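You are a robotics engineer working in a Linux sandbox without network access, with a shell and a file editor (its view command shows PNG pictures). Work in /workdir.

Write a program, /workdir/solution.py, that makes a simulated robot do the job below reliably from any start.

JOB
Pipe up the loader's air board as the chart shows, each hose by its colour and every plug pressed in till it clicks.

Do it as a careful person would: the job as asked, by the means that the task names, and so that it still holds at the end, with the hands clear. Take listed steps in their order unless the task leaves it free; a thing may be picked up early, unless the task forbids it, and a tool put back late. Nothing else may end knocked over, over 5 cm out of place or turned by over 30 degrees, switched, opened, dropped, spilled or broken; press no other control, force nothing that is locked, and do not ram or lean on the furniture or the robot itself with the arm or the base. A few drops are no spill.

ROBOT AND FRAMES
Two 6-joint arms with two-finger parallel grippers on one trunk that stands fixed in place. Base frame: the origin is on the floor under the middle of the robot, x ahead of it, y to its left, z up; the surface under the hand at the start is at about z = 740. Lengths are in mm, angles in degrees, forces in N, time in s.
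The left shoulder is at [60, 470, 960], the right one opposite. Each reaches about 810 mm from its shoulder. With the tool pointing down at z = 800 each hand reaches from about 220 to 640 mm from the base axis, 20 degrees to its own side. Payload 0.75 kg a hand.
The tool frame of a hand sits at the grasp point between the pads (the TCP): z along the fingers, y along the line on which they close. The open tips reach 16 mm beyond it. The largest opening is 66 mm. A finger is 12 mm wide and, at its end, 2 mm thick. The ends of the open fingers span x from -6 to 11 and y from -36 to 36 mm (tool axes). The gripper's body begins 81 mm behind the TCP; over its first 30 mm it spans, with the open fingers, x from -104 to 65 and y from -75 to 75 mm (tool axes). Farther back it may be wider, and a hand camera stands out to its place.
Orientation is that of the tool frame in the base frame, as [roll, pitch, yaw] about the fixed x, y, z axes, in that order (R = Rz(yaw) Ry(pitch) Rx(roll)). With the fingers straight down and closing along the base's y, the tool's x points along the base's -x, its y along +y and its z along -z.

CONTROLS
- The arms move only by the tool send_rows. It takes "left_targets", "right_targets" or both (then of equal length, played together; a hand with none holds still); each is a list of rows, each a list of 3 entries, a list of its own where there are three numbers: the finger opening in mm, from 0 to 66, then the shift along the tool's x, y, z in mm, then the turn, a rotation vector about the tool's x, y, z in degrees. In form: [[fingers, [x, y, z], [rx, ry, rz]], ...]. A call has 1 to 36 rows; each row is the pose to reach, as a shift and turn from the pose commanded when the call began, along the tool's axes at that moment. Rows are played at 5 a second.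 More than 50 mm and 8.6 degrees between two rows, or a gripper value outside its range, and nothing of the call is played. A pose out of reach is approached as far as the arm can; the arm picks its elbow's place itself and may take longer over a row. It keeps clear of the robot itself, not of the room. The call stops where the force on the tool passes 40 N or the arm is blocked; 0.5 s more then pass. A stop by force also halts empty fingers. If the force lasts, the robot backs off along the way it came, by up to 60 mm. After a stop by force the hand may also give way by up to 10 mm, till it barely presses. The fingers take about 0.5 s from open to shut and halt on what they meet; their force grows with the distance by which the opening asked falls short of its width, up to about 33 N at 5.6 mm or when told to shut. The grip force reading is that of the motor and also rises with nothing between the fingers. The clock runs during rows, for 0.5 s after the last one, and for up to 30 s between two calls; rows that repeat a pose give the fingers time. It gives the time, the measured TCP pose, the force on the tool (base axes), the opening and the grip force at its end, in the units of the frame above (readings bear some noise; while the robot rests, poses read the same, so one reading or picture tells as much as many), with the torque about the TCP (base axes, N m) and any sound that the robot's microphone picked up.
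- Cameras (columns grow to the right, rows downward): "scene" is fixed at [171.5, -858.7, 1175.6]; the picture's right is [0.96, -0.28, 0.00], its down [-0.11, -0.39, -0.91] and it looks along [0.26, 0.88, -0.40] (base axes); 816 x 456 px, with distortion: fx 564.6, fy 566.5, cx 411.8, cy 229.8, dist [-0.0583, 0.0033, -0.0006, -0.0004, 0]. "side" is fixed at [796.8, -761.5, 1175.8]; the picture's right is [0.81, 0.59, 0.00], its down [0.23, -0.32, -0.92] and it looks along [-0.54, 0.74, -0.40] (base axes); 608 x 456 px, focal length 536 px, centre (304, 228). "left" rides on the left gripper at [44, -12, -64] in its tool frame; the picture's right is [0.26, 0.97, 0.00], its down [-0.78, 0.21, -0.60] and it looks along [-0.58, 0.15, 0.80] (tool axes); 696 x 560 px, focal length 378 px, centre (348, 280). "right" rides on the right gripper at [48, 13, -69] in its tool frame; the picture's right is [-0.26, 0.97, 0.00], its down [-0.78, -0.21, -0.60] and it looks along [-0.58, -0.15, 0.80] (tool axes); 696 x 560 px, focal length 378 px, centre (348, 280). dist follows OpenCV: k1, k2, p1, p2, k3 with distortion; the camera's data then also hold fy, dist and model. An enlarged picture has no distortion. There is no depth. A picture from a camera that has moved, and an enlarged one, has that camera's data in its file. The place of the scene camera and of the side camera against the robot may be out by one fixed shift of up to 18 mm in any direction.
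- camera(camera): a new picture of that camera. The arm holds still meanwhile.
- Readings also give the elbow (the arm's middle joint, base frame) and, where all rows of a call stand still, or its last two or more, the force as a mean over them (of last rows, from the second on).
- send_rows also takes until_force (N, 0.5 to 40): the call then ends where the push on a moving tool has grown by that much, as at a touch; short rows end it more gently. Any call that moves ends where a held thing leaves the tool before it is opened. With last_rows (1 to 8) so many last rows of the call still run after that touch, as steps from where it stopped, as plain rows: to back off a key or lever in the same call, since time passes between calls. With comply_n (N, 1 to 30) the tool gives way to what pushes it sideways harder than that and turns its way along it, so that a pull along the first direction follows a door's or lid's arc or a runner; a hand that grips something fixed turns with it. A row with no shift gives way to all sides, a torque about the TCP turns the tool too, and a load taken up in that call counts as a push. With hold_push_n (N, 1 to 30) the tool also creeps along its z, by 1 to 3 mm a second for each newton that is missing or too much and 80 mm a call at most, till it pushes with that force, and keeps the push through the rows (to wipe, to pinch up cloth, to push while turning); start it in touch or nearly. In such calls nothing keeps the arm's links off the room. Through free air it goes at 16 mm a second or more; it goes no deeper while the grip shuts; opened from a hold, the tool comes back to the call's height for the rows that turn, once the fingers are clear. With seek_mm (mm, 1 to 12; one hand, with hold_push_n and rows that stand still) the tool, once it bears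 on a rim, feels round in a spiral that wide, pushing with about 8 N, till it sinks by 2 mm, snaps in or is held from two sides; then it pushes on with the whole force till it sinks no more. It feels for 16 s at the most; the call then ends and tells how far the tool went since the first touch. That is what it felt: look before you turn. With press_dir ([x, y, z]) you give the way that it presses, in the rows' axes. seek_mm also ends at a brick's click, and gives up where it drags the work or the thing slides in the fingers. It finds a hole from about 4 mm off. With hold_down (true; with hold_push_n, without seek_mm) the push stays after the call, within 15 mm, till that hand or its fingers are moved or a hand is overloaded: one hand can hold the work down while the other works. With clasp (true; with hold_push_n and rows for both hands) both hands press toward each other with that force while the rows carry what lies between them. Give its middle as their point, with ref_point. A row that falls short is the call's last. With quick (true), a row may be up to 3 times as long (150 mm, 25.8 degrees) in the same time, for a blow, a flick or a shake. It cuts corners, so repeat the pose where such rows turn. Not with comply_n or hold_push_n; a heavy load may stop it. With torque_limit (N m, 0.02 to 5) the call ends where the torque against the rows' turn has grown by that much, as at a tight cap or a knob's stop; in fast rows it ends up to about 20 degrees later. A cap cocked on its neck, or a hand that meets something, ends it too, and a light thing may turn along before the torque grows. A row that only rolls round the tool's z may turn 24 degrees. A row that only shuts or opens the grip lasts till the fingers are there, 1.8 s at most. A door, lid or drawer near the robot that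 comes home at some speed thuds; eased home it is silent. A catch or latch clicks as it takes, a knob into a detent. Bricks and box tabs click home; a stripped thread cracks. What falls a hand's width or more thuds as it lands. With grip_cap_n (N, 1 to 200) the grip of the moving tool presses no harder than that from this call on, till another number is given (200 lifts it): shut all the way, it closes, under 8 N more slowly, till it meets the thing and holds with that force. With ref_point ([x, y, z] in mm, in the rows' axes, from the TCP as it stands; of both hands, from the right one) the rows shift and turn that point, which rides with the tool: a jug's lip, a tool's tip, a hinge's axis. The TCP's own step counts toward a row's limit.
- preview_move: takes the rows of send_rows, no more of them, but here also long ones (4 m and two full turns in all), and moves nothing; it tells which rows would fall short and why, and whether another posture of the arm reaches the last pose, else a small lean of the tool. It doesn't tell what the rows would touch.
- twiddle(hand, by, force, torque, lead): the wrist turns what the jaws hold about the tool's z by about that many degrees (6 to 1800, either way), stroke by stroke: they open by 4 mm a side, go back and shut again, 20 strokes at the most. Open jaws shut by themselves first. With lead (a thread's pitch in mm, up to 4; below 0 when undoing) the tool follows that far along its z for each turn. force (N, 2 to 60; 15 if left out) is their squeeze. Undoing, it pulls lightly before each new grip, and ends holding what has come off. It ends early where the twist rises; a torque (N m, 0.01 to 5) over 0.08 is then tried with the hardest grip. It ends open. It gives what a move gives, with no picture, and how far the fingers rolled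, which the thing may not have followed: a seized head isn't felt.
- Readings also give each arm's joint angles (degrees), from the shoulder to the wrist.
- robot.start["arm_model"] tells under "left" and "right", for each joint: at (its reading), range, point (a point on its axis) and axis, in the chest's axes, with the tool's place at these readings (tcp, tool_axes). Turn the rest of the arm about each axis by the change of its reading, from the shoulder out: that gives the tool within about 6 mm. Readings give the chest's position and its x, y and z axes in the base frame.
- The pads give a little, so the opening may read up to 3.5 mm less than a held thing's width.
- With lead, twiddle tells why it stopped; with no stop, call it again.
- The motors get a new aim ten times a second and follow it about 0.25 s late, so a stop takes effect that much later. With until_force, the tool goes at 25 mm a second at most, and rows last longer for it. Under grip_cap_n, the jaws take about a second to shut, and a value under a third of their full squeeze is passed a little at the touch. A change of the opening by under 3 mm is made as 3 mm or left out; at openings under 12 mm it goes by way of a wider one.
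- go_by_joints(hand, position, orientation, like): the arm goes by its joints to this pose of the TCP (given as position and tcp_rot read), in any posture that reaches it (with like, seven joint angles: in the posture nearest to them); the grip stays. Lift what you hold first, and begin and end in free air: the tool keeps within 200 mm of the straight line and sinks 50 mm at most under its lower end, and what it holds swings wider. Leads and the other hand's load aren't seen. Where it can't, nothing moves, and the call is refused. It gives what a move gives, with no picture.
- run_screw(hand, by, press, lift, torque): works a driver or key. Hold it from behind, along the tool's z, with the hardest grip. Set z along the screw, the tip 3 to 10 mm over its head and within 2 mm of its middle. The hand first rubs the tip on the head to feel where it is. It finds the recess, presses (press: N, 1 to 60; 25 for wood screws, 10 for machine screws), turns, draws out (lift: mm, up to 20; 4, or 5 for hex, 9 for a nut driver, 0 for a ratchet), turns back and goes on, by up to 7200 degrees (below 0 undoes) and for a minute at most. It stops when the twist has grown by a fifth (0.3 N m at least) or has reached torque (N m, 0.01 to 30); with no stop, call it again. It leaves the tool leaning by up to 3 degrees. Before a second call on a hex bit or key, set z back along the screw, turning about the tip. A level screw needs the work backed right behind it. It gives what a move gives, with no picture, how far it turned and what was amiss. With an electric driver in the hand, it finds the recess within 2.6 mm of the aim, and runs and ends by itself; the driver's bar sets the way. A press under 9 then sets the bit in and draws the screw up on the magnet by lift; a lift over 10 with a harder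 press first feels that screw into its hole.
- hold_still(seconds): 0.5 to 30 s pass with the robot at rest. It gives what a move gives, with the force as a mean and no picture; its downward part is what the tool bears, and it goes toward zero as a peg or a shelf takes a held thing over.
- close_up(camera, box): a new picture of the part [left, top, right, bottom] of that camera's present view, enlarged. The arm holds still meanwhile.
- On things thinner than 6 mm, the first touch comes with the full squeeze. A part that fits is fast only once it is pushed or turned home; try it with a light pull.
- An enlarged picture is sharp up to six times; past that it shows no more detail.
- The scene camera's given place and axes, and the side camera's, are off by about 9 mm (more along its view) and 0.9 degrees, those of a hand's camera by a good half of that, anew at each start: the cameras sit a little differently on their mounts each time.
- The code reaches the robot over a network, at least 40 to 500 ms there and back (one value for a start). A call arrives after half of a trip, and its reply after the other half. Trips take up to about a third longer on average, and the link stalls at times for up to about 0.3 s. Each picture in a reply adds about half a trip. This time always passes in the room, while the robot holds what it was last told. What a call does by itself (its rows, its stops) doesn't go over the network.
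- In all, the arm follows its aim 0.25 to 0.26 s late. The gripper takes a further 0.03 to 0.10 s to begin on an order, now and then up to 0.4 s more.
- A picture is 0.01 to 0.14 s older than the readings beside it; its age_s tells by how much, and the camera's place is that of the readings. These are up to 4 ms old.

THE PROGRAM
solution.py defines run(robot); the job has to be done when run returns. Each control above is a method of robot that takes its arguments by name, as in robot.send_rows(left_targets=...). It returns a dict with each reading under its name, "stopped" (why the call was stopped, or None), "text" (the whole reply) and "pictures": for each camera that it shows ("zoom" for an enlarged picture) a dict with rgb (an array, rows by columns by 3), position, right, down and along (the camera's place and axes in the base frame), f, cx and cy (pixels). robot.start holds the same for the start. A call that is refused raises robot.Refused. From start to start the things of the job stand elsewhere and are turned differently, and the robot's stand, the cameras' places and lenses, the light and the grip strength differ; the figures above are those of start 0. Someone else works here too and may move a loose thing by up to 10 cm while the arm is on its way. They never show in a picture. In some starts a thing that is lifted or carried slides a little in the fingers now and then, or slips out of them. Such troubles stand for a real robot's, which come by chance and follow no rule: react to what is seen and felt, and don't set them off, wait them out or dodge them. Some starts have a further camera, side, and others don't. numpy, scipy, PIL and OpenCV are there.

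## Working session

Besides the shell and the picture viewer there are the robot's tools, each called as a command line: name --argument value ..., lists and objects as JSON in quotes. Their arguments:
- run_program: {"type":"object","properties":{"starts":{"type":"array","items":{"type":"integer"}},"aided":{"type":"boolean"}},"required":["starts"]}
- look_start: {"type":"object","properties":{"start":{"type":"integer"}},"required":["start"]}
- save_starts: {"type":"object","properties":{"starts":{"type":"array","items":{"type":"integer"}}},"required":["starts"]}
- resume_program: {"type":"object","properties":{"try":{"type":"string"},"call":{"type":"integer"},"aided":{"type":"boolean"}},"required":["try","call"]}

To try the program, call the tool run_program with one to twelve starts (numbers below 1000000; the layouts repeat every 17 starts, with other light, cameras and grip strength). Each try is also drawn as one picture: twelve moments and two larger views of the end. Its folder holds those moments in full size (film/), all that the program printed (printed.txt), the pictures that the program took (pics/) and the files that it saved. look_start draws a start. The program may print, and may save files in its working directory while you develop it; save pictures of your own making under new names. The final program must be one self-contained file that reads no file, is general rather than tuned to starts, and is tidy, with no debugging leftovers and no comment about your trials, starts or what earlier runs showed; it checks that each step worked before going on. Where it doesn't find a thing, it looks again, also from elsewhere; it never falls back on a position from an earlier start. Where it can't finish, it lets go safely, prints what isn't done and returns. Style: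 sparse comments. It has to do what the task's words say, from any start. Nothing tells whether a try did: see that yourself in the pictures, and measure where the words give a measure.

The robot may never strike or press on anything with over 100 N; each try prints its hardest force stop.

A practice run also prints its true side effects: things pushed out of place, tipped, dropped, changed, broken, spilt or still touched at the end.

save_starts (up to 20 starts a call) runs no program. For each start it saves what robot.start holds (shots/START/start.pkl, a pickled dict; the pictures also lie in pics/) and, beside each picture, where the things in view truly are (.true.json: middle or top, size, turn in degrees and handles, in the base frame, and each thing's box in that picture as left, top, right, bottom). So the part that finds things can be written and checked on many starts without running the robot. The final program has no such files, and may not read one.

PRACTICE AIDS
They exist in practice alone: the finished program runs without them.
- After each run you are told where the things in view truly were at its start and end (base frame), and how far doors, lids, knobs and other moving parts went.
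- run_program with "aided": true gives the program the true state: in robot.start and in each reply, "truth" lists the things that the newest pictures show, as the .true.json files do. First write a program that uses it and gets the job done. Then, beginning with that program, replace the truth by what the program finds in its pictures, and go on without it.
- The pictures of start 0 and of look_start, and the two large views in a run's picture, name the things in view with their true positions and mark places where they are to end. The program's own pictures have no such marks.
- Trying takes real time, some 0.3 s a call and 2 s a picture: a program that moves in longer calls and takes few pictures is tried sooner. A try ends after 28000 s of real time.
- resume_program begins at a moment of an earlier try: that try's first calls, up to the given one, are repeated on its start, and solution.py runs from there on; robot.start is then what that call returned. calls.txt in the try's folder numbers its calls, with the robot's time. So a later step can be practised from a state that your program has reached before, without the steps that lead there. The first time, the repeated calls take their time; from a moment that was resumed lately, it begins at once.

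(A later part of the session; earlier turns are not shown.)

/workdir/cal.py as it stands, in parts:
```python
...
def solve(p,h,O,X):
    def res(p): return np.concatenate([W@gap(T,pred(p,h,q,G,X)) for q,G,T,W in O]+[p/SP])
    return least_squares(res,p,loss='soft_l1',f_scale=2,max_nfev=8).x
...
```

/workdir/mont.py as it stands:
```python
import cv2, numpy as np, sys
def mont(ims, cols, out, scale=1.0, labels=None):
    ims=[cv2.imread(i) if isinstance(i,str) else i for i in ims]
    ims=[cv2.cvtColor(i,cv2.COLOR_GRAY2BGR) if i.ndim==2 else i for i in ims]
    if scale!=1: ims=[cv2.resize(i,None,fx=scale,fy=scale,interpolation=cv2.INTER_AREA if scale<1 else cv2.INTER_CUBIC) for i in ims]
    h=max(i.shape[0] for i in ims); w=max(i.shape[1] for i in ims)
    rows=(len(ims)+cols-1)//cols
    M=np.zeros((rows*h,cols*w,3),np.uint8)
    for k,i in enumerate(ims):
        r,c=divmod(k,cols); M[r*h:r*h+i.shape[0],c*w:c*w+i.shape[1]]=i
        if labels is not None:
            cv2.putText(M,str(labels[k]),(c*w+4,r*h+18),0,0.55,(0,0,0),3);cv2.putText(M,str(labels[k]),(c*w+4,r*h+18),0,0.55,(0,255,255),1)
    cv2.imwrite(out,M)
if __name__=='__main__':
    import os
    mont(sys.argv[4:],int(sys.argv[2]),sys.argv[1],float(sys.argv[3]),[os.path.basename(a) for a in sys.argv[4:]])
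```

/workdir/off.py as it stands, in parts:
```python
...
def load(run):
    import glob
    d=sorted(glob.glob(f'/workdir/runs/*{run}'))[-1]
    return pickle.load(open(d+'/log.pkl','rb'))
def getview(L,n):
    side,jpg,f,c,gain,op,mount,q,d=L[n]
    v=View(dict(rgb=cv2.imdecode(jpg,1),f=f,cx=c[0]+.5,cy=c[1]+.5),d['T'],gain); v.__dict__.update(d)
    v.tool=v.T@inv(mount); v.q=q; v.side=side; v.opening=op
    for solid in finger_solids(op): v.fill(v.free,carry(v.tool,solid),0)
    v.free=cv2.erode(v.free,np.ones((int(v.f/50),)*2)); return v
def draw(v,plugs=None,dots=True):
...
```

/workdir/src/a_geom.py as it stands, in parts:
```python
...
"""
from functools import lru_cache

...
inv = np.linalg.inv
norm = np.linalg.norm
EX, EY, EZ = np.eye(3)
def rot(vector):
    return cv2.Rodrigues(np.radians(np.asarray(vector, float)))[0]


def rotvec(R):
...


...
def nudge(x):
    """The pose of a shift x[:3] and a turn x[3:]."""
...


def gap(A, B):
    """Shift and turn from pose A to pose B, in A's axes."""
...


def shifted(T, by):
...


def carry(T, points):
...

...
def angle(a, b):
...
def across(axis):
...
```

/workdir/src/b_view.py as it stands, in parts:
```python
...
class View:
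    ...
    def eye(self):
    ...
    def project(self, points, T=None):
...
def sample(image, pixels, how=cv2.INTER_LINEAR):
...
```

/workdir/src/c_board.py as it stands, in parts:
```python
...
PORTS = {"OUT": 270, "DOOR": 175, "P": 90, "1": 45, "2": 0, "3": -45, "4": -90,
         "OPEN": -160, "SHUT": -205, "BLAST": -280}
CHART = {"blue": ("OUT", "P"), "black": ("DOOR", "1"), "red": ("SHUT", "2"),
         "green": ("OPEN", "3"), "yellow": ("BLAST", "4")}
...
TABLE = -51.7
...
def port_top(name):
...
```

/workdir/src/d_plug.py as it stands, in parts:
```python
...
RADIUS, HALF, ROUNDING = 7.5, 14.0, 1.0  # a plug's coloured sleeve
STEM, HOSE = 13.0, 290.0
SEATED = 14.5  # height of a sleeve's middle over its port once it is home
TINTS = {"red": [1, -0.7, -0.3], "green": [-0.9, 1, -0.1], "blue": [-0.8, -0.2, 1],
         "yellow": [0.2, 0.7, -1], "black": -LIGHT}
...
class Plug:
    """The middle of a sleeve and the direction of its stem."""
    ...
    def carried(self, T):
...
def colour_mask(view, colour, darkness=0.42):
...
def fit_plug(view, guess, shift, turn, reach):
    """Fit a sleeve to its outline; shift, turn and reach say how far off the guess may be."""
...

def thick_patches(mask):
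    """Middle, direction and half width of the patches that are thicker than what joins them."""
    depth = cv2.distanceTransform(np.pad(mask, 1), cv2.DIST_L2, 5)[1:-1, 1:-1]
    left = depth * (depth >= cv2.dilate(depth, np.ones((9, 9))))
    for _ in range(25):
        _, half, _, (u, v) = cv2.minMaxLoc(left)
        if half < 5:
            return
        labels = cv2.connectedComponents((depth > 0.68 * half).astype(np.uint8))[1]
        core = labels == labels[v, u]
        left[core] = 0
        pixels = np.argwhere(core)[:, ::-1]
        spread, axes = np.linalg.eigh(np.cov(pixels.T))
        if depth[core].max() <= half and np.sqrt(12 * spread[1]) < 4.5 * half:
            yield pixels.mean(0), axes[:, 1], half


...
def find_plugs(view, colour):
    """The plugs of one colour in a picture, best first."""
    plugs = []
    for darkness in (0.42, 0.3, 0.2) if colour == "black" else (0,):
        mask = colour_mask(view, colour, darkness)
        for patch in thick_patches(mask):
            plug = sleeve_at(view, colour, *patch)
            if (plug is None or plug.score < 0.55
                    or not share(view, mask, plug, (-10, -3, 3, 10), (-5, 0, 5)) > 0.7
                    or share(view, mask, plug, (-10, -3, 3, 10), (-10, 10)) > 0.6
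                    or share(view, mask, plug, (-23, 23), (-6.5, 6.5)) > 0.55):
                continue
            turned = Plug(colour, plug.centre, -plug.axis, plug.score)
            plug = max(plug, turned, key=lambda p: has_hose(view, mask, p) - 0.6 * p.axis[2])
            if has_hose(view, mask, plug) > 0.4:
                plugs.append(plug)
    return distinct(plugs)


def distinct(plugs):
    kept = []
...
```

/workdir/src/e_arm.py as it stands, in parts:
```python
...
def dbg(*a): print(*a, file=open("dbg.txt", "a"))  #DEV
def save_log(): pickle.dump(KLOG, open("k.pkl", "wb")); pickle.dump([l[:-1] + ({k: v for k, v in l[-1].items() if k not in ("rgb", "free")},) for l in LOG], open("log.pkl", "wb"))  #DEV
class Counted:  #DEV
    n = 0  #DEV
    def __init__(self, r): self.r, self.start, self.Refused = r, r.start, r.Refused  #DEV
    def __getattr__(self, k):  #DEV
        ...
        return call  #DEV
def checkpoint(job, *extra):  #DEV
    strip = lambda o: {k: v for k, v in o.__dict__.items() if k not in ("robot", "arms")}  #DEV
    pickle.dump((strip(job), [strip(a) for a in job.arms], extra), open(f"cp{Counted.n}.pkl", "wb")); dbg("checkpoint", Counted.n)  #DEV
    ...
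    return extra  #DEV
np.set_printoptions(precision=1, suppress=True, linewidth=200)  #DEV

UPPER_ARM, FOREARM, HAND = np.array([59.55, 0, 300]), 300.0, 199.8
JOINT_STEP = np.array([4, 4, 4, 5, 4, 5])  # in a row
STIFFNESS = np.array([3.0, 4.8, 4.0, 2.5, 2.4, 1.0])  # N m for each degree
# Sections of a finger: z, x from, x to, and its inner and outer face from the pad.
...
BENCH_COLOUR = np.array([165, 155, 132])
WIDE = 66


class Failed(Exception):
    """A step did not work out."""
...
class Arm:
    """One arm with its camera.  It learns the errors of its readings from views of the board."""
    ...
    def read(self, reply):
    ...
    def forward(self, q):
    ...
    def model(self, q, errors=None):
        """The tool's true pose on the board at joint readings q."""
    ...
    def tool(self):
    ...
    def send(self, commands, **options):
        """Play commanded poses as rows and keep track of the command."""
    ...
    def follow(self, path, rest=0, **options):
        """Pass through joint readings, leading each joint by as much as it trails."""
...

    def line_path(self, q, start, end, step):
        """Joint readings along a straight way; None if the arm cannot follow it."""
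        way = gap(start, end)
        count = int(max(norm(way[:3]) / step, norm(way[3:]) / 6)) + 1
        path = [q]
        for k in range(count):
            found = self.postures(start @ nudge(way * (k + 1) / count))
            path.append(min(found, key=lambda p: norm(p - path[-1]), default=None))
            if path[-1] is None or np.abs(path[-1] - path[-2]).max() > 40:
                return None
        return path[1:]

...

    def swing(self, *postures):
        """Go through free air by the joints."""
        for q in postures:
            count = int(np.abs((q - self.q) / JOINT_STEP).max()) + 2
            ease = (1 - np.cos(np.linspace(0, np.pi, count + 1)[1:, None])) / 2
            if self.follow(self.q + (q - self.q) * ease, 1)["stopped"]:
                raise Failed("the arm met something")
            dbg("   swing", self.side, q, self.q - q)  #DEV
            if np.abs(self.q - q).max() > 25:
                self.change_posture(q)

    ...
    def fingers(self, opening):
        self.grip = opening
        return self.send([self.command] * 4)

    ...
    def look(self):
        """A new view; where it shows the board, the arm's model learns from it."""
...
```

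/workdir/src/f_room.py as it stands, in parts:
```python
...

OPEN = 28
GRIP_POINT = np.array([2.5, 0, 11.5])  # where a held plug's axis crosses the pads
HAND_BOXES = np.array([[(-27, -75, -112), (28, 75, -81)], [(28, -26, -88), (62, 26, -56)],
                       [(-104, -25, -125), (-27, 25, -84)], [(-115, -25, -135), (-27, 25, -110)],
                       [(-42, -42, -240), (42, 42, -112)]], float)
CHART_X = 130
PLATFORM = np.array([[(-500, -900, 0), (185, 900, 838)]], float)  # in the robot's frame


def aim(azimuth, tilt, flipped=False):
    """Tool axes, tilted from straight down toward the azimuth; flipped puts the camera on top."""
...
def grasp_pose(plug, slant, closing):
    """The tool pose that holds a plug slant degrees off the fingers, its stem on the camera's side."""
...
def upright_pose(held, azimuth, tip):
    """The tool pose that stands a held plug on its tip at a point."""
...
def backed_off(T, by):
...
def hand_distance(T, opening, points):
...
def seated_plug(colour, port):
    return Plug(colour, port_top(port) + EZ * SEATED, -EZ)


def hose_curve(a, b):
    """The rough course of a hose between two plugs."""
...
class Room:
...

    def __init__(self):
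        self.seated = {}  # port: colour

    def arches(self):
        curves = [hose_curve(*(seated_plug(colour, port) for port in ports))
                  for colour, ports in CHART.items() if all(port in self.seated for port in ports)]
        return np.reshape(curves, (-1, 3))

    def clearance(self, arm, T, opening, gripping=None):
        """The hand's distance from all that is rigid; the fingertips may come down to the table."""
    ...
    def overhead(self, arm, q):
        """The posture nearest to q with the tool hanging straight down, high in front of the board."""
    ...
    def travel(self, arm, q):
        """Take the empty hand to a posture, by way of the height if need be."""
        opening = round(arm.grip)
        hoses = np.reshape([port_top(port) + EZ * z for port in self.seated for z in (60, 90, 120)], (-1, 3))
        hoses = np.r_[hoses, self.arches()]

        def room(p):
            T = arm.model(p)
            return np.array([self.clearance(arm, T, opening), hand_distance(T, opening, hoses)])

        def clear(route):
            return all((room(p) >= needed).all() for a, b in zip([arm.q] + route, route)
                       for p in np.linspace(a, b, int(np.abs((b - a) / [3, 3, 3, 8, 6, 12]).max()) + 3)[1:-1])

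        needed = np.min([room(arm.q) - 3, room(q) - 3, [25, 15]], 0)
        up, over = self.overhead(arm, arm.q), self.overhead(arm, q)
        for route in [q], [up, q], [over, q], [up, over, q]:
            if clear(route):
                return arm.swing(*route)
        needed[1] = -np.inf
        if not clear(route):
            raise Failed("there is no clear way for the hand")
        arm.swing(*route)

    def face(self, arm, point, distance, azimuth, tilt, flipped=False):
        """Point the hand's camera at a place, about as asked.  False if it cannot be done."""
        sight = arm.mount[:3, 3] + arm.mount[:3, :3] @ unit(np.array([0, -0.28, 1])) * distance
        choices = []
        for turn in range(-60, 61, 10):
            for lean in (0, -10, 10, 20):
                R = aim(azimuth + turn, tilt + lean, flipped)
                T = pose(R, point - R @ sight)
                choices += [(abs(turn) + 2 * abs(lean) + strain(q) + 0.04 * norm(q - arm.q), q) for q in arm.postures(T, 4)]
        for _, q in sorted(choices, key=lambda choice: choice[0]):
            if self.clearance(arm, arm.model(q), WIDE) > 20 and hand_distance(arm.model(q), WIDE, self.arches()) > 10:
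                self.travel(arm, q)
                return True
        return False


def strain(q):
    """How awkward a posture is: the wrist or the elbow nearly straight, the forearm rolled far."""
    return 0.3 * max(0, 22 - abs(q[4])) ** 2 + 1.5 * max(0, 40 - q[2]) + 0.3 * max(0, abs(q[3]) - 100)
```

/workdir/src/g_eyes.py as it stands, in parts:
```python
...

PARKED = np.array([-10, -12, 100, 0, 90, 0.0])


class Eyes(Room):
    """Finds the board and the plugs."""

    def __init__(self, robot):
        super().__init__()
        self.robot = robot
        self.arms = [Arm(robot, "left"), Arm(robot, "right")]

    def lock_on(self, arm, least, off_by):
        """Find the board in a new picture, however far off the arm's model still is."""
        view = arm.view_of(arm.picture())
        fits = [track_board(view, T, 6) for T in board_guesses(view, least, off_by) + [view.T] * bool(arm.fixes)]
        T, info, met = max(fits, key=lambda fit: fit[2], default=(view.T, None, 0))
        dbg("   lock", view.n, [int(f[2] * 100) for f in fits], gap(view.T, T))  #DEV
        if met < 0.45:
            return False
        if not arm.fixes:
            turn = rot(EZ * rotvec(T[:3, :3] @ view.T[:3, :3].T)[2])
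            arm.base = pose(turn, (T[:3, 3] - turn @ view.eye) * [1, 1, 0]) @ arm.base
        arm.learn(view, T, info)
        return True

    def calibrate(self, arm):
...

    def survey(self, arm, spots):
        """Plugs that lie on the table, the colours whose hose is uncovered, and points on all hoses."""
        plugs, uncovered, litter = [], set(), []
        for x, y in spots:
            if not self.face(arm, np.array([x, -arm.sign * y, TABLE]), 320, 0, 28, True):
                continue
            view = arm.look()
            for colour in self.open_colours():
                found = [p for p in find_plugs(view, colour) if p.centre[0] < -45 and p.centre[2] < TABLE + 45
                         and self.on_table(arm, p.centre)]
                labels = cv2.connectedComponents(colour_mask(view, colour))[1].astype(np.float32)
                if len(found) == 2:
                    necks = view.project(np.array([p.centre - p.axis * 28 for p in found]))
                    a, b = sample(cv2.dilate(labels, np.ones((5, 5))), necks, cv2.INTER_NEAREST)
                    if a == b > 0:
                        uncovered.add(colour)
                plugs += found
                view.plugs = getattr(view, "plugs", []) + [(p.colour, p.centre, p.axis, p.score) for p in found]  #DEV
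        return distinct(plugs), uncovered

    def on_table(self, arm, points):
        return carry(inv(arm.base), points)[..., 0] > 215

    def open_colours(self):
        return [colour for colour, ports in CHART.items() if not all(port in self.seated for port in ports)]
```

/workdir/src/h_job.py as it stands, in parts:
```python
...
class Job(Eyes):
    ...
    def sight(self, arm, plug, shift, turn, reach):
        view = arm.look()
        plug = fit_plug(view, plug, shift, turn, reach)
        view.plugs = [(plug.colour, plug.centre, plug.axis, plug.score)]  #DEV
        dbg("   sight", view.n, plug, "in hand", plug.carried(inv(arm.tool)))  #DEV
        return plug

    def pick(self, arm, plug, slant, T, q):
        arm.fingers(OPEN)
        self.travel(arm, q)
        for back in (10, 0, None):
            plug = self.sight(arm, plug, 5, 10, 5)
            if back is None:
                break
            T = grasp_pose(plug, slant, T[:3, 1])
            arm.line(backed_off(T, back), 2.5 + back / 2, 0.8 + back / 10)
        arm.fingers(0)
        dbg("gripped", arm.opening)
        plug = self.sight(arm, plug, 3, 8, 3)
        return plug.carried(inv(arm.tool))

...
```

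```bash
cd /workdir && python3 - <<'EOF'
p='src/e_arm.py'; s=open(p).read()
a=s.index('    def line_path('); b=s.index('    def swing(')
s=s[:a]+'''    def solve(self, T, q):
        """The readings near q that give a pose; at a straight wrist the turn gives way to the place."""
        def misfit(p):
            at = self.model(p)
            return np.r_[carry(at, GRIP_POINT) - carry(T, GRIP_POINT), gap(T, at)[3:], 0.06 * (p - q)]

        low, high = self.low + 2, self.high - 2
        fit = least_squares(misfit, np.clip(q, low + 0.01, high - 0.01), bounds=(low, high), ftol=1e-4)
        if norm(fit.fun[:3]) > 1 or norm(fit.fun[3:6]) > 10:
            raise Failed("a place is out of reach")
        return fit.x

    def line(self, T, step=20, within=5):
        """Go straight to a pose, step mm a row, and correct till the tool is within so many mm."""
        for _ in range(3):
            start, path = self.model(self.q), [self.q]
            way = gap(start, T @ inv(self.correction))
            count = int(max(norm(way[:3]) / step, norm(way[3:]) / min(step / 2, 5))) + 1
            for k in range(count):
                path.append(self.solve(start @ nudge(way * (k + 1) / count), path[-1]))
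            if self.follow(path[1:], 2)["stopped"]:
                raise Failed("a move was stopped")
            if norm(carry(self.tool, GRIP_POINT) - carry(T, GRIP_POINT)) < within:
                break

    def press(self, T, point, forces):
        """Aim at a pose and bend each soft joint so far that a point of the tool bears straight down."""
        q = self.solve(T @ inv(self.correction), self.q)
        heights = [carry(self.model(p), point)[2] / 1000 for p in [q, *(q + 0.1 * np.eye(6))]]
        give = (heights[0] - np.array(heights[1:])) / np.radians(0.1) / STIFFNESS
        lead = self.slack.mean(0) + np.ptp(self.slack, axis=0) / 2 * np.tanh((q - self.q) / 0.15)
        return self.send([self.forward(q + lead + give * force) for force in forces])

'''+s[b:]
s=s.replace('[3.0, 4.8, 4.0, 2.5, 2.4, 1.0]','[3.0, 4.8, 4.3, 2.5, 2.4, 1.0]').replace('[4, 4, 4, 5, 4, 5]','[5, 4, 4, 6, 5, 6]')
s=s.replace('WIDE = 66\n',"WIDE, OPEN, NARROW = 66, 28, 21\nGRIP_POINT = np.array([2.5, 0, 11.5])  # where a held plug's axis crosses the pads\n")
s=s.replace('''        self.grip = opening
        return self.send([self.command] * 4)''','''        if opening != self.grip:
            self.grip = opening
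            self.send([self.command] * 4)''').replace('raise Failed("the arm met something")','raise Failed("a move was stopped")')
open(p,'w').write(s)

p='src/a_geom.py'; s=open(p).read()
s=s.replace('from functools','from collections import namedtuple\nfrom functools'); open(p,'w').write(s)

p='src/d_plug.py'; s=open(p).read()
s=s.replace('SEATED = 14.5  # height of a sleeve\'s middle over its port once it is home\n','')
s=s.replace('''def thick_patches''','''def crowding(view, plug):
    """How much other hoses take of the room beside a lying plug."""
    others = np.max([colour_mask(view, colour, 0.3) for colour in CHART if colour != plug.colour], 0)
    return np.nan_to_num(share(view, others, plug, range(-20, 7, 3), (-18, -15, -12, -9, 9, 12, 15, 18)))


def thick_patches''')
s=s.replace('''    return plug


def share(''','''    view.plugs = [(plug.colour, plug.centre, plug.axis, plug.score)]  #DEV
    return plug


def share(''').replace('''    return distinct(plugs)


def distinct''','''    view.plugs = view.found = getattr(view, "found", []) + [(p.colour, p.centre, p.axis, p.score) for p in distinct(plugs)]  #DEV
    return distinct(plugs)


def distinct''')
open(p,'w').write(s)

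p='src/f_room.py'; s=open(p).read()
s=s.replace("OPEN = 28\nGRIP_POINT = np.array([2.5, 0, 11.5])  # where a held plug's axis crosses the pads\n",'').replace('EZ * SEATED','EZ * HALF')
s=s.replace('CHART_X = 130\n','CHART_X = 130\nPARKED = np.array([-10, -12, 100, 0, 90, 0.0])\n')
s=s.replace('''    def __init__(self):
        self.seated = {}  # port: colour
''','''    def __init__(self, robot):
        self.arms = [Arm(robot, "left"), Arm(robot, "right")]
        self.seated = {}  # port: colour

    def free_ports(self, colour):
        return [port for port in CHART[colour] if port not in self.seated]

    def open_colours(self):
        return [colour for colour in CHART if self.free_ports(colour)]

    def anchor(self, colour):
        """The end of a hose that is already home, if any."""
        return next((seated_plug(colour, port) for port in CHART[colour] if port in self.seated), None)
''').replace('if all(port in self.seated for port in ports)]','if not self.free_ports(colour)]')
s=s.replace('''        opening = round(arm.grip)
''','''        if q is not PARKED:
            self.park(next(other for other in self.arms if other is not arm))
        opening = round(arm.grip)
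''').replace('''    def face(''','''    def park(self, arm):
        if np.abs(arm.q - PARKED).max() > 5:
            self.travel(arm, PARKED)

    def face(''').replace('0.3 * max(0, 22 - abs(q[4])) ** 2','0.05 * max(0, 20 - abs(q[4])) ** 2')
s=s.replace('''                self.travel(arm, q)
                return True''','''                self.travel(arm, q)
                arm.fingers(WIDE)
                return True''')
open(p,'w').write(s)

p='src/g_eyes.py'; s=open(p).read()
s=s.replace('''PARKED = np.array([-10, -12, 100, 0, 90, 0.0])

''','')
a=s.index('    def __init__'); b=s.index('    def lock_on'); s=s[:a]+s[b:]
a=s.index('    def survey(')
s=s[:a]+'''    def survey(self, arm, spots):
        """Plugs that lie on the table, each with a measure of how badly it is buried."""
        buried, uncovered = {}, set()
        for x, y in spots:
            if not self.face(arm, np.array([x, -arm.sign * y, TABLE]), 320, 0, 28, True):
                continue
            view = arm.look()
            for colour in self.open_colours():
                found = [p for p in find_plugs(view, colour) if p.centre[0] < -50 and p.centre[2] < TABLE + 45
                         and carry(inv(arm.base), p.centre)[0] > TABLE_EDGE]
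                buried.update({plug: 500 * crowding(view, plug) for plug in found})
                if len(found) == 2:
                    labels = cv2.connectedComponents(colour_mask(view, colour))[1].astype(np.float32)
                    necks = view.project(np.array([p.centre - p.axis * 28 for p in found]))
                    a, b = sample(cv2.dilate(labels, np.ones((5, 5))), necks, cv2.INTER_NEAREST)
                    if a == b > 0:
                        uncovered.add(colour)
        return {plug: buried[plug] + 150 * (plug.colour not in uncovered) for plug in distinct(buried)}

    def search(self, arm, colour, near):
        """Look for loose ends around a place, from ever more sides; yields what each view adds."""
        views = [(near, 170, 0, 35, False), (near, 190, 35 * arm.sign, 25, False), (near, 260, 0, 40, True)]
        views += [(np.array([x, near[1] + y, -30]), 260, 0, 35 * flipped, flipped)
                  for flipped, x in ((False, -40), (True, 30), (True, -150)) for y in (-110, 0, 110)]
        for where in views:
            if self.face(arm, *where):
                found = [p for p in find_plugs(arm.look(), colour) if norm(p.centre - near) < HOSE and p.centre[0] < 110]
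                dbg("   found", found)  #DEV
                yield [plug for plug in found if not self.is_home(plug)]

    def is_home(self, plug):
        return any(norm((plug.centre - port_top(port) - EZ * HALF) / [30, 16, 20]) < 1 for port in self.seated)

    def sight(self, arm, plug, doubt):
        """Find a plug anew that is believed to be within doubt mm of a place."""
        view = arm.look()
        seen = fit_plug(view, plug, doubt, 2.5 * doubt, doubt + 1)
        if seen.score < 0.7:
            wider = [fit_plug(view, plug, 3 * doubt, 25, reach) for reach in (6, 12)]
            wider += [p for p in find_plugs(view, plug.colour) if norm(p.centre - plug.centre) < 8 * doubt]
            seen = max([seen] + wider, key=lambda p: p.score + 0.05 * (p is seen))
        view.plugs = [(seen.colour, seen.centre, seen.axis, seen.score)]  #DEV
        dbg("   sight", view.n, seen, seen.carried(inv(arm.tool)))  #DEV
        if seen.score < 0.45 or not share(view, colour_mask(view, plug.colour, 0.55), seen, (0, 5, 10), (-4, 0, 4)) > 0.5:
            raise Failed(f"the {plug.colour} plug is not where it was")
        return seen, view

    def in_hand(self, arm, held):
        """Where the held plug now sits in the tool's frame."""
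        if not 12.3 < arm.opening < 15:
            raise Failed(f"the {held.colour} plug is not held")
        return self.sight(arm, held.carried(arm.tool), 2.5)[0].carried(inv(arm.tool))
'''
s=s.replace('class Eyes','TABLE_EDGE = 215  # in the robot\'s frame\n\n\nclass Eyes')
open(p,'w').write(s)
EOF
cat > src/h_plan.py <<'EOF'
from g_eyes import *  #DEV

STANDOFF = 50
SLANTS = {55: 0, 48: 10, 63: 14, 40: 45, 72: 60}  # and what each costs
Plan = namedtuple("Plan", "cost arm plug slant grasp start port azimuth")


def nearest_posture(arm, T, q):
    return min(arm.postures(T, 3), key=lambda p: norm(p - q), default=None)


def as_held(slant, colour=None):
    axis = rot(EY * slant) @ EZ
    return Plug(colour, GRIP_POINT + 2 * axis, axis)


class Planner(Eyes):
    """Chooses a plug, an arm, a grip and a way to the port."""

    def grasps(self, arm, plug):
        """Yields cost, slant, tool pose and the posture from which the hand goes in."""
        hoses, anchor = self.arches(), self.anchor(plug.colour)
        if anchor:
            hoses = np.r_[hoses, hose_curve(plug, anchor)[4:]]
        for slant, cost in SLANTS.items():
            for spin in range(0, 360, 6):
                T = grasp_pose(plug, slant, rot(plug.axis * spin) @ across(plug.axis)[0])
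                raised = norm(carry(T, as_held(slant).centre) - plug.centre)
                before = backed_off(T, STANDOFF)
                if T[2, 2] > -0.1 or raised > 2.5:
                    continue
                for q in arm.postures(T, 6):
                    start = nearest_posture(arm, before, q)
                    room = min(self.clearance(arm, X, OPEN) for X in (T, backed_off(T, STANDOFF / 2), before))
                    if room > 3 and start is not None and np.abs(start - q).max() < 100:
                        brush = max(0, 10 - min(hand_distance(X, OPEN, hoses) for X in (T, before)))
                        yield cost + 15 * raised + 5 * max(0, 8 - room) + 3 * brush + strain(q), slant, T, start

    def stances(self, arm, held, port):
        """Cost and azimuth of each way to stand a held plug in a port."""
        found, arches = [], self.arches()
        for azimuth in range(-70, 71, 5):
            T = upright_pose(held, azimuth, port_top(port) - EZ * STEM)
            postures = arm.postures(T, 8)
            if postures and arm.postures(shifted(T, EZ * 35), 5):
                room = min(self.clearance(arm, X, OPEN) for X in (T, backed_off(T, 25)))
                if room > 2:
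                    brush = max(0, 5 - hand_distance(T, OPEN, arches))
                    found.append((min(map(strain, postures)) + 5 * max(0, 9 - room) + brush + 0.25 * abs(azimuth), azimuth))
        return found

    def short_route(self, arm, q, held, port, azimuth):
        """Postures that take the second end of a hose to its port without stretching it; None if there is none."""
        start, anchor = arm.model(q), self.anchor(held.colour)
        plug = held.carried(start)
        lift = max(15, (20 if plug.centre[0] < -28 else 50) - min(plug.tip[2], plug.centre[2] - 15))
        goal = upright_pose(held, azimuth, port_top(port) + [-35, 0, 25])
        for away, up in ((0, 0), (40, 20), (70, 50)):
            route = [q]
            for T in shifted(start, EZ * lift), shifted(start, [-away, 0, lift + up]), shifted(goal, [-away, 0, up]), goal:
                route.append(nearest_posture(arm, T, route[-1]))
                if route[-1] is None:
                    return None
            poses = [arm.model(p) for a, b in zip(route[1:], route[2:])
                     for p in np.linspace(a, b, int(np.abs((b - a) / [2, 2, 2, 8, 5, 10]).max()) + 1)]
            points = np.concatenate([carry(T, [held.tip, held.centre]) for T in poses])
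            if (points[:, 2].min() > 8 and norm(points - anchor.centre, axis=1).max() < 0.85 * HOSE
                    and all(self.clearance(arm, T, 14) > 6 for T in poses)):
                return route[1:] if away else route[1::3]
        return None

    def plan(self, plugs):
        """The best plan for any of these plugs, which come with a cost of their own; None if there is none."""
        stances = lru_cache(None)(lambda arm, slant, port: self.stances(arm, as_held(slant), port))
        plans = []
        for plug, own in plugs.items():
            ports = self.free_ports(plug.colour)
            mate = next((p for p in plugs if p.colour == plug.colour and p is not plug), None)
            for arm in self.arms:
                for grip_cost, slant, T, start in self.grasps(arm, plug):
                    grip_cost += sum(60 + 60 * (norm(gap(T, X)[3:]) < 10) for X in self.missed if norm(gap(T, X)[:3]) < 30)
                    for port in ports:
                        for cost, azimuth in stances(arm, slant, port):
                            R = aim(azimuth, slant)
                            if len(ports) == 1:
                                cost += 0.3 * norm(rotvec(R.T @ T[:3, :3]))
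                            elif mate:
                                # The other end hangs beside the hand; it should come down in front of the board.
                                side = R[:, 1] * np.sign((mate.centre - plug.centre) @ T[:3, 1])
                                onward = sum(PORTS[p] - PORTS[port] for p in ports)
                                cost += 150 * max(0, side[0] + 0.6) + 40 * (side[1] * onward < 0)
                            else:
                                cost += 150
                            plans.append(Plan(own + grip_cost + cost, arm, plug, slant, T, start, port, azimuth))
        tested = set()
        for plan in sorted(plans, key=lambda plan: plan.cost):
            if not self.anchor(plan.plug.colour):
                return plan
            kind = id(plan.start), plan.azimuth // 30
            if kind not in tested and len(tested) < 80:
                tested.add(kind)
                q = nearest_posture(plan.arm, plan.grasp, plan.start)
                if self.short_route(plan.arm, q, as_held(plan.slant, plan.plug.colour), plan.port, plan.azimuth):
                    return plan
        return None
EOF
rm src/h_job.py; cat > src/i_job.py <<'EOF'
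from h_plan import *  #DEV

PUSHES = (3, 6, 9, 14, 19, 23, 26, 29, 32)


class Job(Planner):
    def __init__(self, robot):
        super().__init__(robot)
        self.missed = []  # grips that came to nothing
        self.last_seen = {}  # colour: the arm that had the hose, and where a loose end should be

    def pick(self, plan):
        """Grip the plug; returns how it sits in the tool's frame."""
        arm, T = plan.arm, plan.grasp
        arm.fingers(OPEN)
        self.travel(arm, plan.start)
        plug, view = self.sight(arm, plan.plug, 5)
        if norm(plug.centre - plan.plug.centre) > 20 or angle(plug.axis, plan.plug.axis) > 40:
            raise Failed(f"the {plug.colour} plug has moved")
        if plug.lying and crowding(view, plug) > 0.02:
            arm.fingers(NARROW)
        for back, step, within in ((20, 7, 2), (0, 3, 1)):
            T = grasp_pose(plug, plan.slant, T[:3, 1])
            if self.clearance(arm, T, arm.grip) < 0:
                raise Failed(f"there is no room to grip the {plug.colour} plug")
            arm.line(backed_off(T, back), step, within)
            plug, _ = self.sight(arm, plug, 3)
        T = grasp_pose(plug, plan.slant, T[:3, 1])
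        miss = carry(T, GRIP_POINT) - carry(arm.tool, GRIP_POINT)
        if 1.8 < norm(miss) < 12:
            arm.line(shifted(arm.tool, miss), 2, 1.2)
        arm.fingers(0)
        return self.in_hand(arm, plug.carried(inv(arm.tool)))

    def bring(self, arm, held, port, azimuth):
        """Stand the held plug upright just in front of its port."""
        if self.anchor(held.colour):
            route = self.short_route(arm, arm.q, held, port, azimuth)
            if route is None:
                raise Failed(f"there is no way to port {port}")
            arm.line(arm.model(route[0]), 12, 10)
            return arm.swing(*route[1:])
        postures = arm.postures(upright_pose(held, azimuth, port_top(port) + [-70, 0, 110]))
        if not postures:
            raise Failed(f"there is no way to port {port}")
        q = min(postures, key=strain)
        arm.line(shifted(arm.tool, EZ * 90), 12, 10)
        arm.swing(self.overhead(arm, arm.q), self.overhead(arm, q), q)
        arm.line(upright_pose(held, azimuth, port_top(port) + [-30, 0, 25]), 12, 10)

    def enter(self, arm, held, port):
        """Lower the stem into the bore by sight, never reversing the shoulder."""
        stuck = 0
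        for _ in range(14):
            held = self.in_hand(arm, held)
            tip = carry(arm.tool, held.tip) - port_top(port)
            dbg("   tip", tip, arm.force)  #DEV
            if tip[2] < -1.2 and norm(tip[:2]) < 2.5:
                return held
            stuck += tip[2] < 0.5
            if stuck > 3:
                break
            drop = min(6, tip[2] - 2) if tip[2] > 3 else 0.5 if norm(tip[:2]) > 0.8 else 3.5
            arm.line(shifted(arm.tool, [-tip[0], -tip[1], -drop]), 1.5)
        return None

    def push_home(self, arm, held, port):
        """Press ever harder, keeping the sleeve over the bore.  True once the plug is home."""
        level = arm.tool
        for force in PUSHES:
            height = max(HALF, carry(arm.tool, held.centre)[2] - 2)
            T = shifted(level, port_top(port) + EZ * height - carry(level, held.centre))
            reply = arm.press(T, held.centre, [force - 3, force - 1.5] + [force] * 3)
            dbg("   press", force, carry(arm.tool, held.centre) - port_top(port), arm.force)  #DEV
            clicked = any(sound in str(reply.get("heard")) for sound in ("snap", "click"))
            if clicked or reply["stopped"] or norm((carry(arm.tool, held.centre) - port_top(port))[:2]) > 3:
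                break
        if not reply["stopped"]:
            arm.press(arm.tool, held.centre, np.linspace(force, 0, 6)[1:])
        height = carry(arm.tool, self.in_hand(arm, held).centre)[2]
        return height < HALF + (2.5 if clicked else 1)

    def insert(self, arm, held, port, azimuth):
        for _ in range(4):
            held = self.in_hand(arm, held)
            stances = self.stances(arm, held, port)
            if not stances:
                raise Failed(f"the {held.colour} plug has slid in the fingers")
            azimuth = min(stances, key=lambda stance: stance[0] + 3 * abs(stance[1] - azimuth))[1]
            arm.line(upright_pose(held, azimuth, port_top(port) + EZ * 12), 6)
            entered = self.enter(arm, held, port)
            if entered and self.push_home(arm, entered, port):
                self.seated[port] = held.colour
                return
            dbg("!! retry insertion")  #DEV
            arm.line(shifted(arm.tool, EZ * 28), 4)
        raise Failed(f"the {held.colour} plug does not click into port {port}")

    def let_go(self, arm):
        arm.fingers(OPEN)
        arm.line(backed_off(arm.tool, STANDOFF), 8, 15)

    def put_down(self, arm):
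        """Set whatever the hand holds on the table in front of the board, and draw back."""
        if arm.grip == 0 and arm.opening > 3 and arm.tool[2, 3] > TABLE + 55:
            arm.line(shifted(arm.tool, EZ * max(0, 60 - arm.tool[2, 3])), 8, 10)
            arm.line(shifted(arm.tool, EX * (-110 - arm.tool[0, 3])), 12, 10)
            T = arm.tool
            while T[2, 3] > TABLE + 48 and self.clearance(arm, T, OPEN) > 8:
                T = shifted(T, -EZ * 3)
            arm.line(T, 10, 10)
        if arm.grip != WIDE:
            self.let_go(arm)

    def fit(self, plan):
        """Take one plug to its port and press it home."""
        arm, colour = plan.arm, plan.plug.colour
        dbg("PLAN", arm.side, plan.plug, "cost %d slant %d port %s az %d" % (plan.cost, plan.slant, plan.port, plan.azimuth), plan.grasp[:3, 2] * 100, plan.start)  #DEV
        self.missed.append(plan.grasp)
        held = self.pick(plan)
        self.last_seen[colour] = arm, port_top(plan.port) + [-70, 55 * np.sign(plan.azimuth), -25]
        self.bring(arm, held, plan.port, plan.azimuth)
        self.insert(arm, held, plan.port, plan.azimuth)
        self.missed.clear()
        self.let_go(arm)
        dbg("SEATED", plan.port)  #DEV

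    def next_plan(self):
        """Go on with a hose that has been begun, else take a new one from the table."""
        for colour, (arm, near) in self.last_seen.items():
            if self.free_ports(colour):
                for plugs in self.search(arm, colour, near):
                    plan = self.plan(dict.fromkeys(plugs, 0))
                    if plan:
                        return plan
        plugs = {}
        for spots in ([(-170, 400), (-170, 220), (-170, 40)], [(-230, -60), (-120, 120), (-230, 300), (-120, 500)]):
            for arm in self.arms:
                if len(spots) == 3 and all(PORTS[CHART[colour][0]] * arm.sign > 0 for colour in self.open_colours()):
                    continue
                plugs.update(self.survey(arm, spots))
                plugs = {plug: plugs[plug] for plug in distinct(plugs)}
                dbg("SURVEY", arm.side, [(p, int(c)) for p, c in plugs.items()])  #DEV
                plan = self.plan(plugs)
                if plan and plan.cost < 140:
                    return plan
            if plan:
                return plan
        return None

    def pipe_up(self):
        for arm in self.arms:
            if not arm.fixes:  #DEV
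                self.calibrate(arm)
        setbacks = 0
        while self.open_colours() and setbacks < 6:
            try:
                checkpoint(self)  #DEV
                plan = self.next_plan()
                if plan is None:
                    break
                self.fit(plan)
            except Failed as trouble:
                print(f"Setback: {trouble}.")
                dbg("!! FAILED", trouble)  #DEV
                setbacks += 1
                for arm in self.arms:
                    if np.abs(arm.q - PARKED).max() > 5:
                        self.put_down(arm)
        for arm in self.arms:
            self.park(arm)


def run(robot):
    robot = Counted(robot)  #DEV
    job = restore(Job, robot) or Job(robot)
    try:
        job.pipe_up()
        print("open:", job.open_colours())
    finally:  #DEV
        save_log()  #DEV
EOF
python3 - <<'EOF'
p='/workdir/src/e_arm.py'; s=open(p).read()
a=s.index('def checkpoint'); b=s.index('np.set_printoptions(precision=1')
s=s[:a]+'''def checkpoint(job):  #DEV
    strip = lambda o: {k: v for k, v in o.__dict__.items() if k not in ("robot", "arms", "last_seen")}  #DEV
    pickle.dump((strip(job), [strip(a) for a in job.arms], {c: (job.arms.index(v[0]),) + v[1:] for c, v in job.last_seen.items()}), open(f"cp{Counted.n}.pkl", "wb")); dbg("checkpoint", Counted.n)  #DEV
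def restore(Job, robot, file=None):  #DEV
    if not file and robot.start["clock"] == 0: return None  #DEV
    job = Job.__new__(Job); job.arms = []; file = file or open("/workdir/resume.txt").read().strip(); Counted.n = int(file.split("cp")[-1][:-4])  #DEV
    d, arms, seen = pickle.load(open(file, "rb")); job.__dict__.update(d)  #DEV
    for a in arms: job.arms.append(Arm.__new__(Arm)); job.arms[-1].__dict__.update(a, robot=robot)  #DEV
    job.last_seen = {c: (job.arms[v[0]],) + v[1:] for c, v in seen.items()}  #DEV
    return job  #DEV
'''+s[b:]
open(p,'w').write(s)
EOF
python3 build.py
```

```text
1315 lines
```

run_program --starts '[1,9]'

```text
start 1: the program crashed; ended at 201 s after 97 calls; force stops 1, the hardest at 40 N; side effects: ab yellow blast is still touched; picture: runs/017_start1/film.png
truly, at the start (base frame, mm): blue air hose middle [301.0, 120.0, 744.0]; blue hose plug middle [394.0, 172.0, 747.0], turned -88.0 degrees; blue hose plug middle [397.0, 76.0, 747.0], turned -88.0 degrees; black air hose middle [331.0, 286.0, 744.0]; black hose plug middle [431.0, 322.0, 747.0], turned -97.0 degrees; black hose plug middle [419.0, 227.0, 747.0], turned -97.0 degrees; red air hose middle [314.0, -162.0, 744.0]; red hose plug middle [418.0, -144.0, 747.0], turned -107.0 degrees; red hose plug middle [390.0, -236.0, 747.0], turned -107.0 degrees; green air hose middle [278.0, -358.0, 744.0]; green hose plug middle [383.0, -351.0, 747.0], turned -113.0 degrees; green hose plug middle [346.0, -439.0, 747.0], turned -113.0 degrees; yellow air hose middle [307.0, -14.0, 744.0]; yellow hose plug middle [411.0, 10.0, 747.0], turned -104.0 degrees; yellow hose plug middle [387.0, -84.0, 747.0], turned -104.0 degrees
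truly, at the end (base frame, mm): blue air hose middle [301.0, 120.0, 744.0]; blue hose plug middle [394.0, 172.0, 747.0], turned -88.0 degrees; blue hose plug middle [397.0, 76.0, 747.0], turned -88.0 degrees; black air hose middle [331.0, 286.0, 744.0]; black hose plug middle [431.0, 322.0, 747.0], turned -97.0 degrees; black hose plug middle [419.0, 227.0, 747.0], turned -97.0 degrees; red air hose middle [314.0, -162.0, 744.0]; red hose plug middle [418.0, -144.0, 747.0], turned -107.0 degrees; red hose plug middle [390.0, -236.0, 747.0], turned -107.0 degrees; green air hose middle [278.0, -358.0, 744.0]; green hose plug middle [383.0, -351.0, 747.0], turned -113.0 degrees; green hose plug middle [346.0, -439.0, 747.0], turned -113.0 degrees; yellow air hose middle [509.0, -193.0, 874.0]; yellow hose plug middle [478.0, -198.0, 764.0], turned 61.0 degrees; yellow hose plug middle [535.0, -140.0, 804.0], turned 62.0 degrees; hose chart middle [772.0, 26.0, 873.0], turned -95.0 degrees
Setback: the yellow plug is not where it was.
Traceback (most recent call last):
  File "solution.py", line 1296, in pipe_up
    self.fit(plan)
    ~~~~~~~~^^^^^^
  File "solution.py", line 1257, in fit
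    self.insert(arm, held, plan.port, plan.azimuth)
    ~~~~~~~~~~~^^^^^^^^^^^^^^^^^^^^^^^^^^^^^^^^^^^^
  File "solution.py", line 1226, in insert
    if entered and self.push_home(arm, entered, port):
                   ~~~~~~~~~~~~~~^^^^^^^^^^^^^^^^^^^^
  File "solution.py", line 1214, in push_home
    height = carry(arm.tool, self.in_hand(arm, held).centre)[2]
                             ~~~~~~~~~~~~^^^^^^^^^^^
  File "solution.py", line 1029, in in_hand
    return self.sight(arm, held.carried(arm.tool), 2.5)[0].carried(inv(arm.tool))
           ~~~~~~~~~~^^^^^^^^^^^^^^^^^^^^^^^^^^^^^^^^^^
  File "solution.py", line 1022, in sight
    raise Failed(f"the {plug.colour} plug is not where it was")
<run_path>.Failed: the yellow plug is not where it was

During handling of the above exception, another exception occurred:

Traceback (most recent call last):
  File "solution.py", line 1312, in run
    job.pipe_up()
    ~~~~~~~~~~~^^
  File "solution.py", line 1303, in pipe_up
    self.put_down(arm)
    ~~~~~~~~~~~~~^^^^^
  File "solution.py", line 1240, in put_down
    arm.line(shifted(arm.tool, EZ * max(0, 60 - arm.tool[2, 3])), 8, 10)
    ~~~~~~~~^^^^^^^^^^^^^^^^^^^^^^^^^^^^^^^^^^^^^^^^^^^^^^^^^^^^^^^^^^^^
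  File "solution.py", line 647, in line
    raise Failed("a move was stopped")
<run_path>.Failed: a move was stopped

start 9: the program crashed; ended at 215 s after 104 calls; force stops 1, the hardest at 40 N; side effects: ab blue p is still touched; picture: runs/017_start9/film.png
truly, at the start (base frame, mm): blue air hose middle [284.0, 75.0, 746.0]; blue hose plug middle [352.0, 146.0, 747.0], turned -73.0 degrees; blue hose plug middle [388.0, 81.0, 748.0], turned -62.0 degrees; black air hose middle [338.0, 416.0, 744.0]; black hose plug middle [432.0, 466.0, 747.0], turned -89.0 degrees; black hose plug middle [433.0, 370.0, 747.0], turned -89.0 degrees; red air hose middle [328.0, -142.0, 749.0]; red hose plug middle [413.0, -92.0, 747.0], turned -79.0 degrees; red hose plug middle [431.0, -186.0, 747.0], turned -80.0 degrees; green air hose middle [257.0, -202.0, 744.0]; green hose plug middle [362.0, -192.0, 747.0], turned -112.0 degrees; green hose plug middle [327.0, -281.0, 747.0], turned -112.0 degrees; yellow air hose middle [303.0, 66.0, 744.0]; yellow hose plug middle [409.0, 102.0, 747.0], turned -100.0 degrees; yellow hose plug middle [377.0, -21.0, 747.0], turned -115.0 degrees
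truly, at the end (base frame, mm): blue air hose middle [493.0, 281.0, 876.0]; blue hose plug middle [475.0, 267.0, 764.0], turned 58.0 degrees; blue hose plug middle [533.0, 322.0, 805.0], turned 65.0 degrees; black air hose middle [338.0, 416.0, 744.0]; black hose plug middle [432.0, 466.0, 747.0], turned -89.0 degrees; black hose plug middle [433.0, 370.0, 747.0], turned -89.0 degrees; red air hose middle [328.0, -142.0, 749.0]; red hose plug middle [413.0, -92.0, 747.0], turned -79.0 degrees; red hose plug middle [431.0, -186.0, 747.0], turned -80.0 degrees; green air hose middle [257.0, -202.0, 744.0]; green hose plug middle [362.0, -192.0, 747.0], turned -112.0 degrees; green hose plug middle [327.0, -281.0, 747.0], turned -112.0 degrees; yellow air hose middle [302.0, 63.0, 744.0]; yellow hose plug middle [408.0, 102.0, 748.0], turned -96.0 degrees; yellow hose plug middle [377.0, -21.0, 748.0], turned -113.0 degrees; hose chart middle [776.0, 156.0, 873.0], turned -97.0 degrees
Setback: the blue plug is not where it was.
Traceback (most recent call last):
  File "solution.py", line 1296, in pipe_up
    self.fit(plan)
    ~~~~~~~~^^^^^^
  File "solution.py", line 1257, in fit
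    self.insert(arm, held, plan.port, plan.azimuth)
    ~~~~~~~~~~~^^^^^^^^^^^^^^^^^^^^^^^^^^^^^^^^^^^^
  File "solution.py", line 1226, in insert
    if entered and self.push_home(arm, entered, port):
                   ~~~~~~~~~~~~~~^^^^^^^^^^^^^^^^^^^^
  File "solution.py", line 1214, in push_home
    height = carry(arm.tool, self.in_hand(arm, held).centre)[2]
                             ~~~~~~~~~~~~^^^^^^^^^^^
  File "solution.py", line 1029, in in_hand
    return self.sight(arm, held.carried(arm.tool), 2.5)[0].carried(inv(arm.tool))
           ~~~~~~~~~~^^^^^^^^^^^^^^^^^^^^^^^^^^^^^^^^^^
  File "solution.py", line 1022, in sight
    raise Failed(f"the {plug.colour} plug is not where it was")
<run_path>.Failed: the blue plug is not where it was

During handling of the above exception, another exception occurred:

Traceback (most recent call last):
  File "solution.py", line 1312, in run
    job.pipe_up()
    ~~~~~~~~~~~^^
  File "solution.py", line 1303, in pipe_up
    self.put_down(arm)
    ~~~~~~~~~~~~~^^^^^
  File "solution.py", line 1240, in put_down
    arm.line(shifted(arm.tool, EZ * max(0, 60 - arm.tool[2, 3])), 8, 10)
    ~~~~~~~~^^^^^^^^^^^^^^^^^^^^^^^^^^^^^^^^^^^^^^^^^^^^^^^^^^^^^^^^^^^^
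  File "solution.py", line 647, in line
    raise Failed("a move was stopped")
<run_path>.Failed: a move was stopped
```

```bash
cd /workdir; for r in runs/017*; do echo $r; grep '^PLAN\|^!!\|^SEATED\|found\|stopped' $r/dbg.txt | cut -c1-170; done
```

```text
runs/017_start1
PLAN right <yellow [-151.2  -31.4  -39.2] [ 87 -32 -37] 0.75> cost 10 slant 55 port 4 az -40 [ 25.   -0.2 -96.8] [ 57.2  33.9  90.4 -16.2  48.2 -92.1]
!! FAILED the yellow plug is not where it was
   reply 201.2 {'stopped': 'stopped in row 5 (right hand): the force on the tool passed its limit at 40 N (the readings are from after the stop); the commanded pose is no
runs/017_start9
PLAN left <blue [-149.5   29.4  -44.4] [88 48  3] 0.84> cost 10 slant 55 port OUT az -40 [ 52.2  28.6 -80.3] [ 66.3  45.1  79.7 -35.2  66.9 -68.1]
!! FAILED the blue plug is not where it was
   reply 214.5 {'stopped': 'stopped in row 5 (left hand): the force on the tool passed its limit at 40 N (the readings are from after the stop); the commanded pose is now
```

```bash
cd /workdir && sed -n '/^PLAN/,/FAILED/p' runs/017_start1/dbg.txt | grep -v 'swing\|follow\|look' | cut -c1-130 | sed 's/<yellow//g'; grep sight runs/017_start9/dbg.txt | tail -3;  python3 - <<'EOF'
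from off import *
ims=[]
for r in ('017_start1','017_start9'):
    L=load(r); ims+=[draw(getview(L,n)) for n in (-8,-2,-1)]
mont(ims,3,'/workdir/tmp/a.png',.7)
EOF
```

```text
PLAN right  [-151.2  -31.4  -39.2] [ 87 -32 -37] 0.75> cost 10 slant 55 port 4 az -40 [ 25.   -0.2 -96.8] [ 57.2  33.9  90.
   sight 17  [-150.5  -32.9  -44.5] [ 97 -24  -2] 0.86>  [ 0.5  3.5 69.5] [ 95 -16  27] 0.86>
   sight 18  [-150.2  -32.7  -44.9] [ 97 -24  -1] 0.79>  [ 3.   1.6 35. ] [82  1 57] 0.79>
   sight 19  [-150.3  -32.7  -44.7] [ 97 -24   1] 0.69>  [ 2.9 -0.3 13.5] [83  0 56] 0.69>
   sight 20  [-150.7  -33.7  -44.4] [ 98 -22   0] 0.74>  [ 3.  -0.2 13. ] [82 -2 57] 0.74>
   sight 21  [-30.5 -92.   52.2] [  -1    1 -100] 0.64>  [ 2.9 -0.3 13.2] [82 -3 57] 0.64>
   sight 22  [ -1.  -90.4  37.3] [  -1    1 -100] 0.66>  [ 2.8 -0.3 13.4] [83 -3 56] 0.66>
   tip [-1.3 -0.1 10.3] [-14.5 -16.7   4.8]
   sight 23  [  1.2 -90.6  31.3] [  -1    1 -100] 0.68>  [ 2.8 -0.3 13.4] [83 -3 56] 0.68>
   tip [ 0.9 -0.4  4.3] [-14.5 -16.8   4.3]
   sight 24  [  0.4 -91.9  26.6] [  -2    1 -100] 0.61>  [ 2.8 -0.3 13.5] [83 -2 56] 0.61>
   tip [-0.1 -1.7 -0.4] [ -6.2 -10.5   3.9]
   sight 25  [  1.1 -89.7  28.1] [  -1    1 -100] 0.56>  [ 2.8 -0.3 13.5] [83 -2 56] 0.56>
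   tip [0.8 0.5 1.1] [-14.1 -19.9   4. ]
   sight 26  [ -0.3 -90.6  25.8] [  -1   -1 -100] 0.61>  [ 2.8 -0.2 13.4] [83 -2 56] 0.61>
   tip [-0.7 -0.8 -1.2] [14.9 19.5 -7.3]
   press 3 [ 0.5  0.2 24.4] [-15.  -19.6   7.1]
   press 6 [ 0.3 -0.1 23.6] [ -9.7 -12.2   9. ]
   press 9 [ 0.4  0.1 22.4] [-0.8  1.1 10.3]
   press 14 [ 0.4  0.2 19.6] [-6.  -8.2 12.7]
   press 19 [ 0.   0.3 18.3] [-7.5 -9.9 18.4]
   press 23 [ 0.2  0.3 17.7] [-2.7  0.  21.6]
   reply 197.9 {'heard': 'snap'} [-2.  -1.7 21.7]
   press 26 [ 0.3  0.1 13.6] [-2.  -1.7 21.7]
   sight 27  [  1.6 -92.7  13.9] [ -1  10 -99] 0.32>  [ 1.1 -1.5 15.8] [87  7 50] 0.32>
!! FAILED the yellow plug is not where it was
   sight 29 <blue [  0.6 269.7  26. ] [  -3   -2 -100] 0.60> <blue [ 2.9  0.2 11.6] [82  0 57] 0.60>
   sight 30 <blue [  1.7 270.1  24.5] [  -3   -2 -100] 0.59> <blue [ 2.9  0.1 11.5] [82  1 57] 0.59>
   sight 31 <blue [  0.2 272.   13.9] [-12  -7 -99] 0.33> <blue [ 3.1  1.3 11.6] [84 -9 54] 0.33>
```

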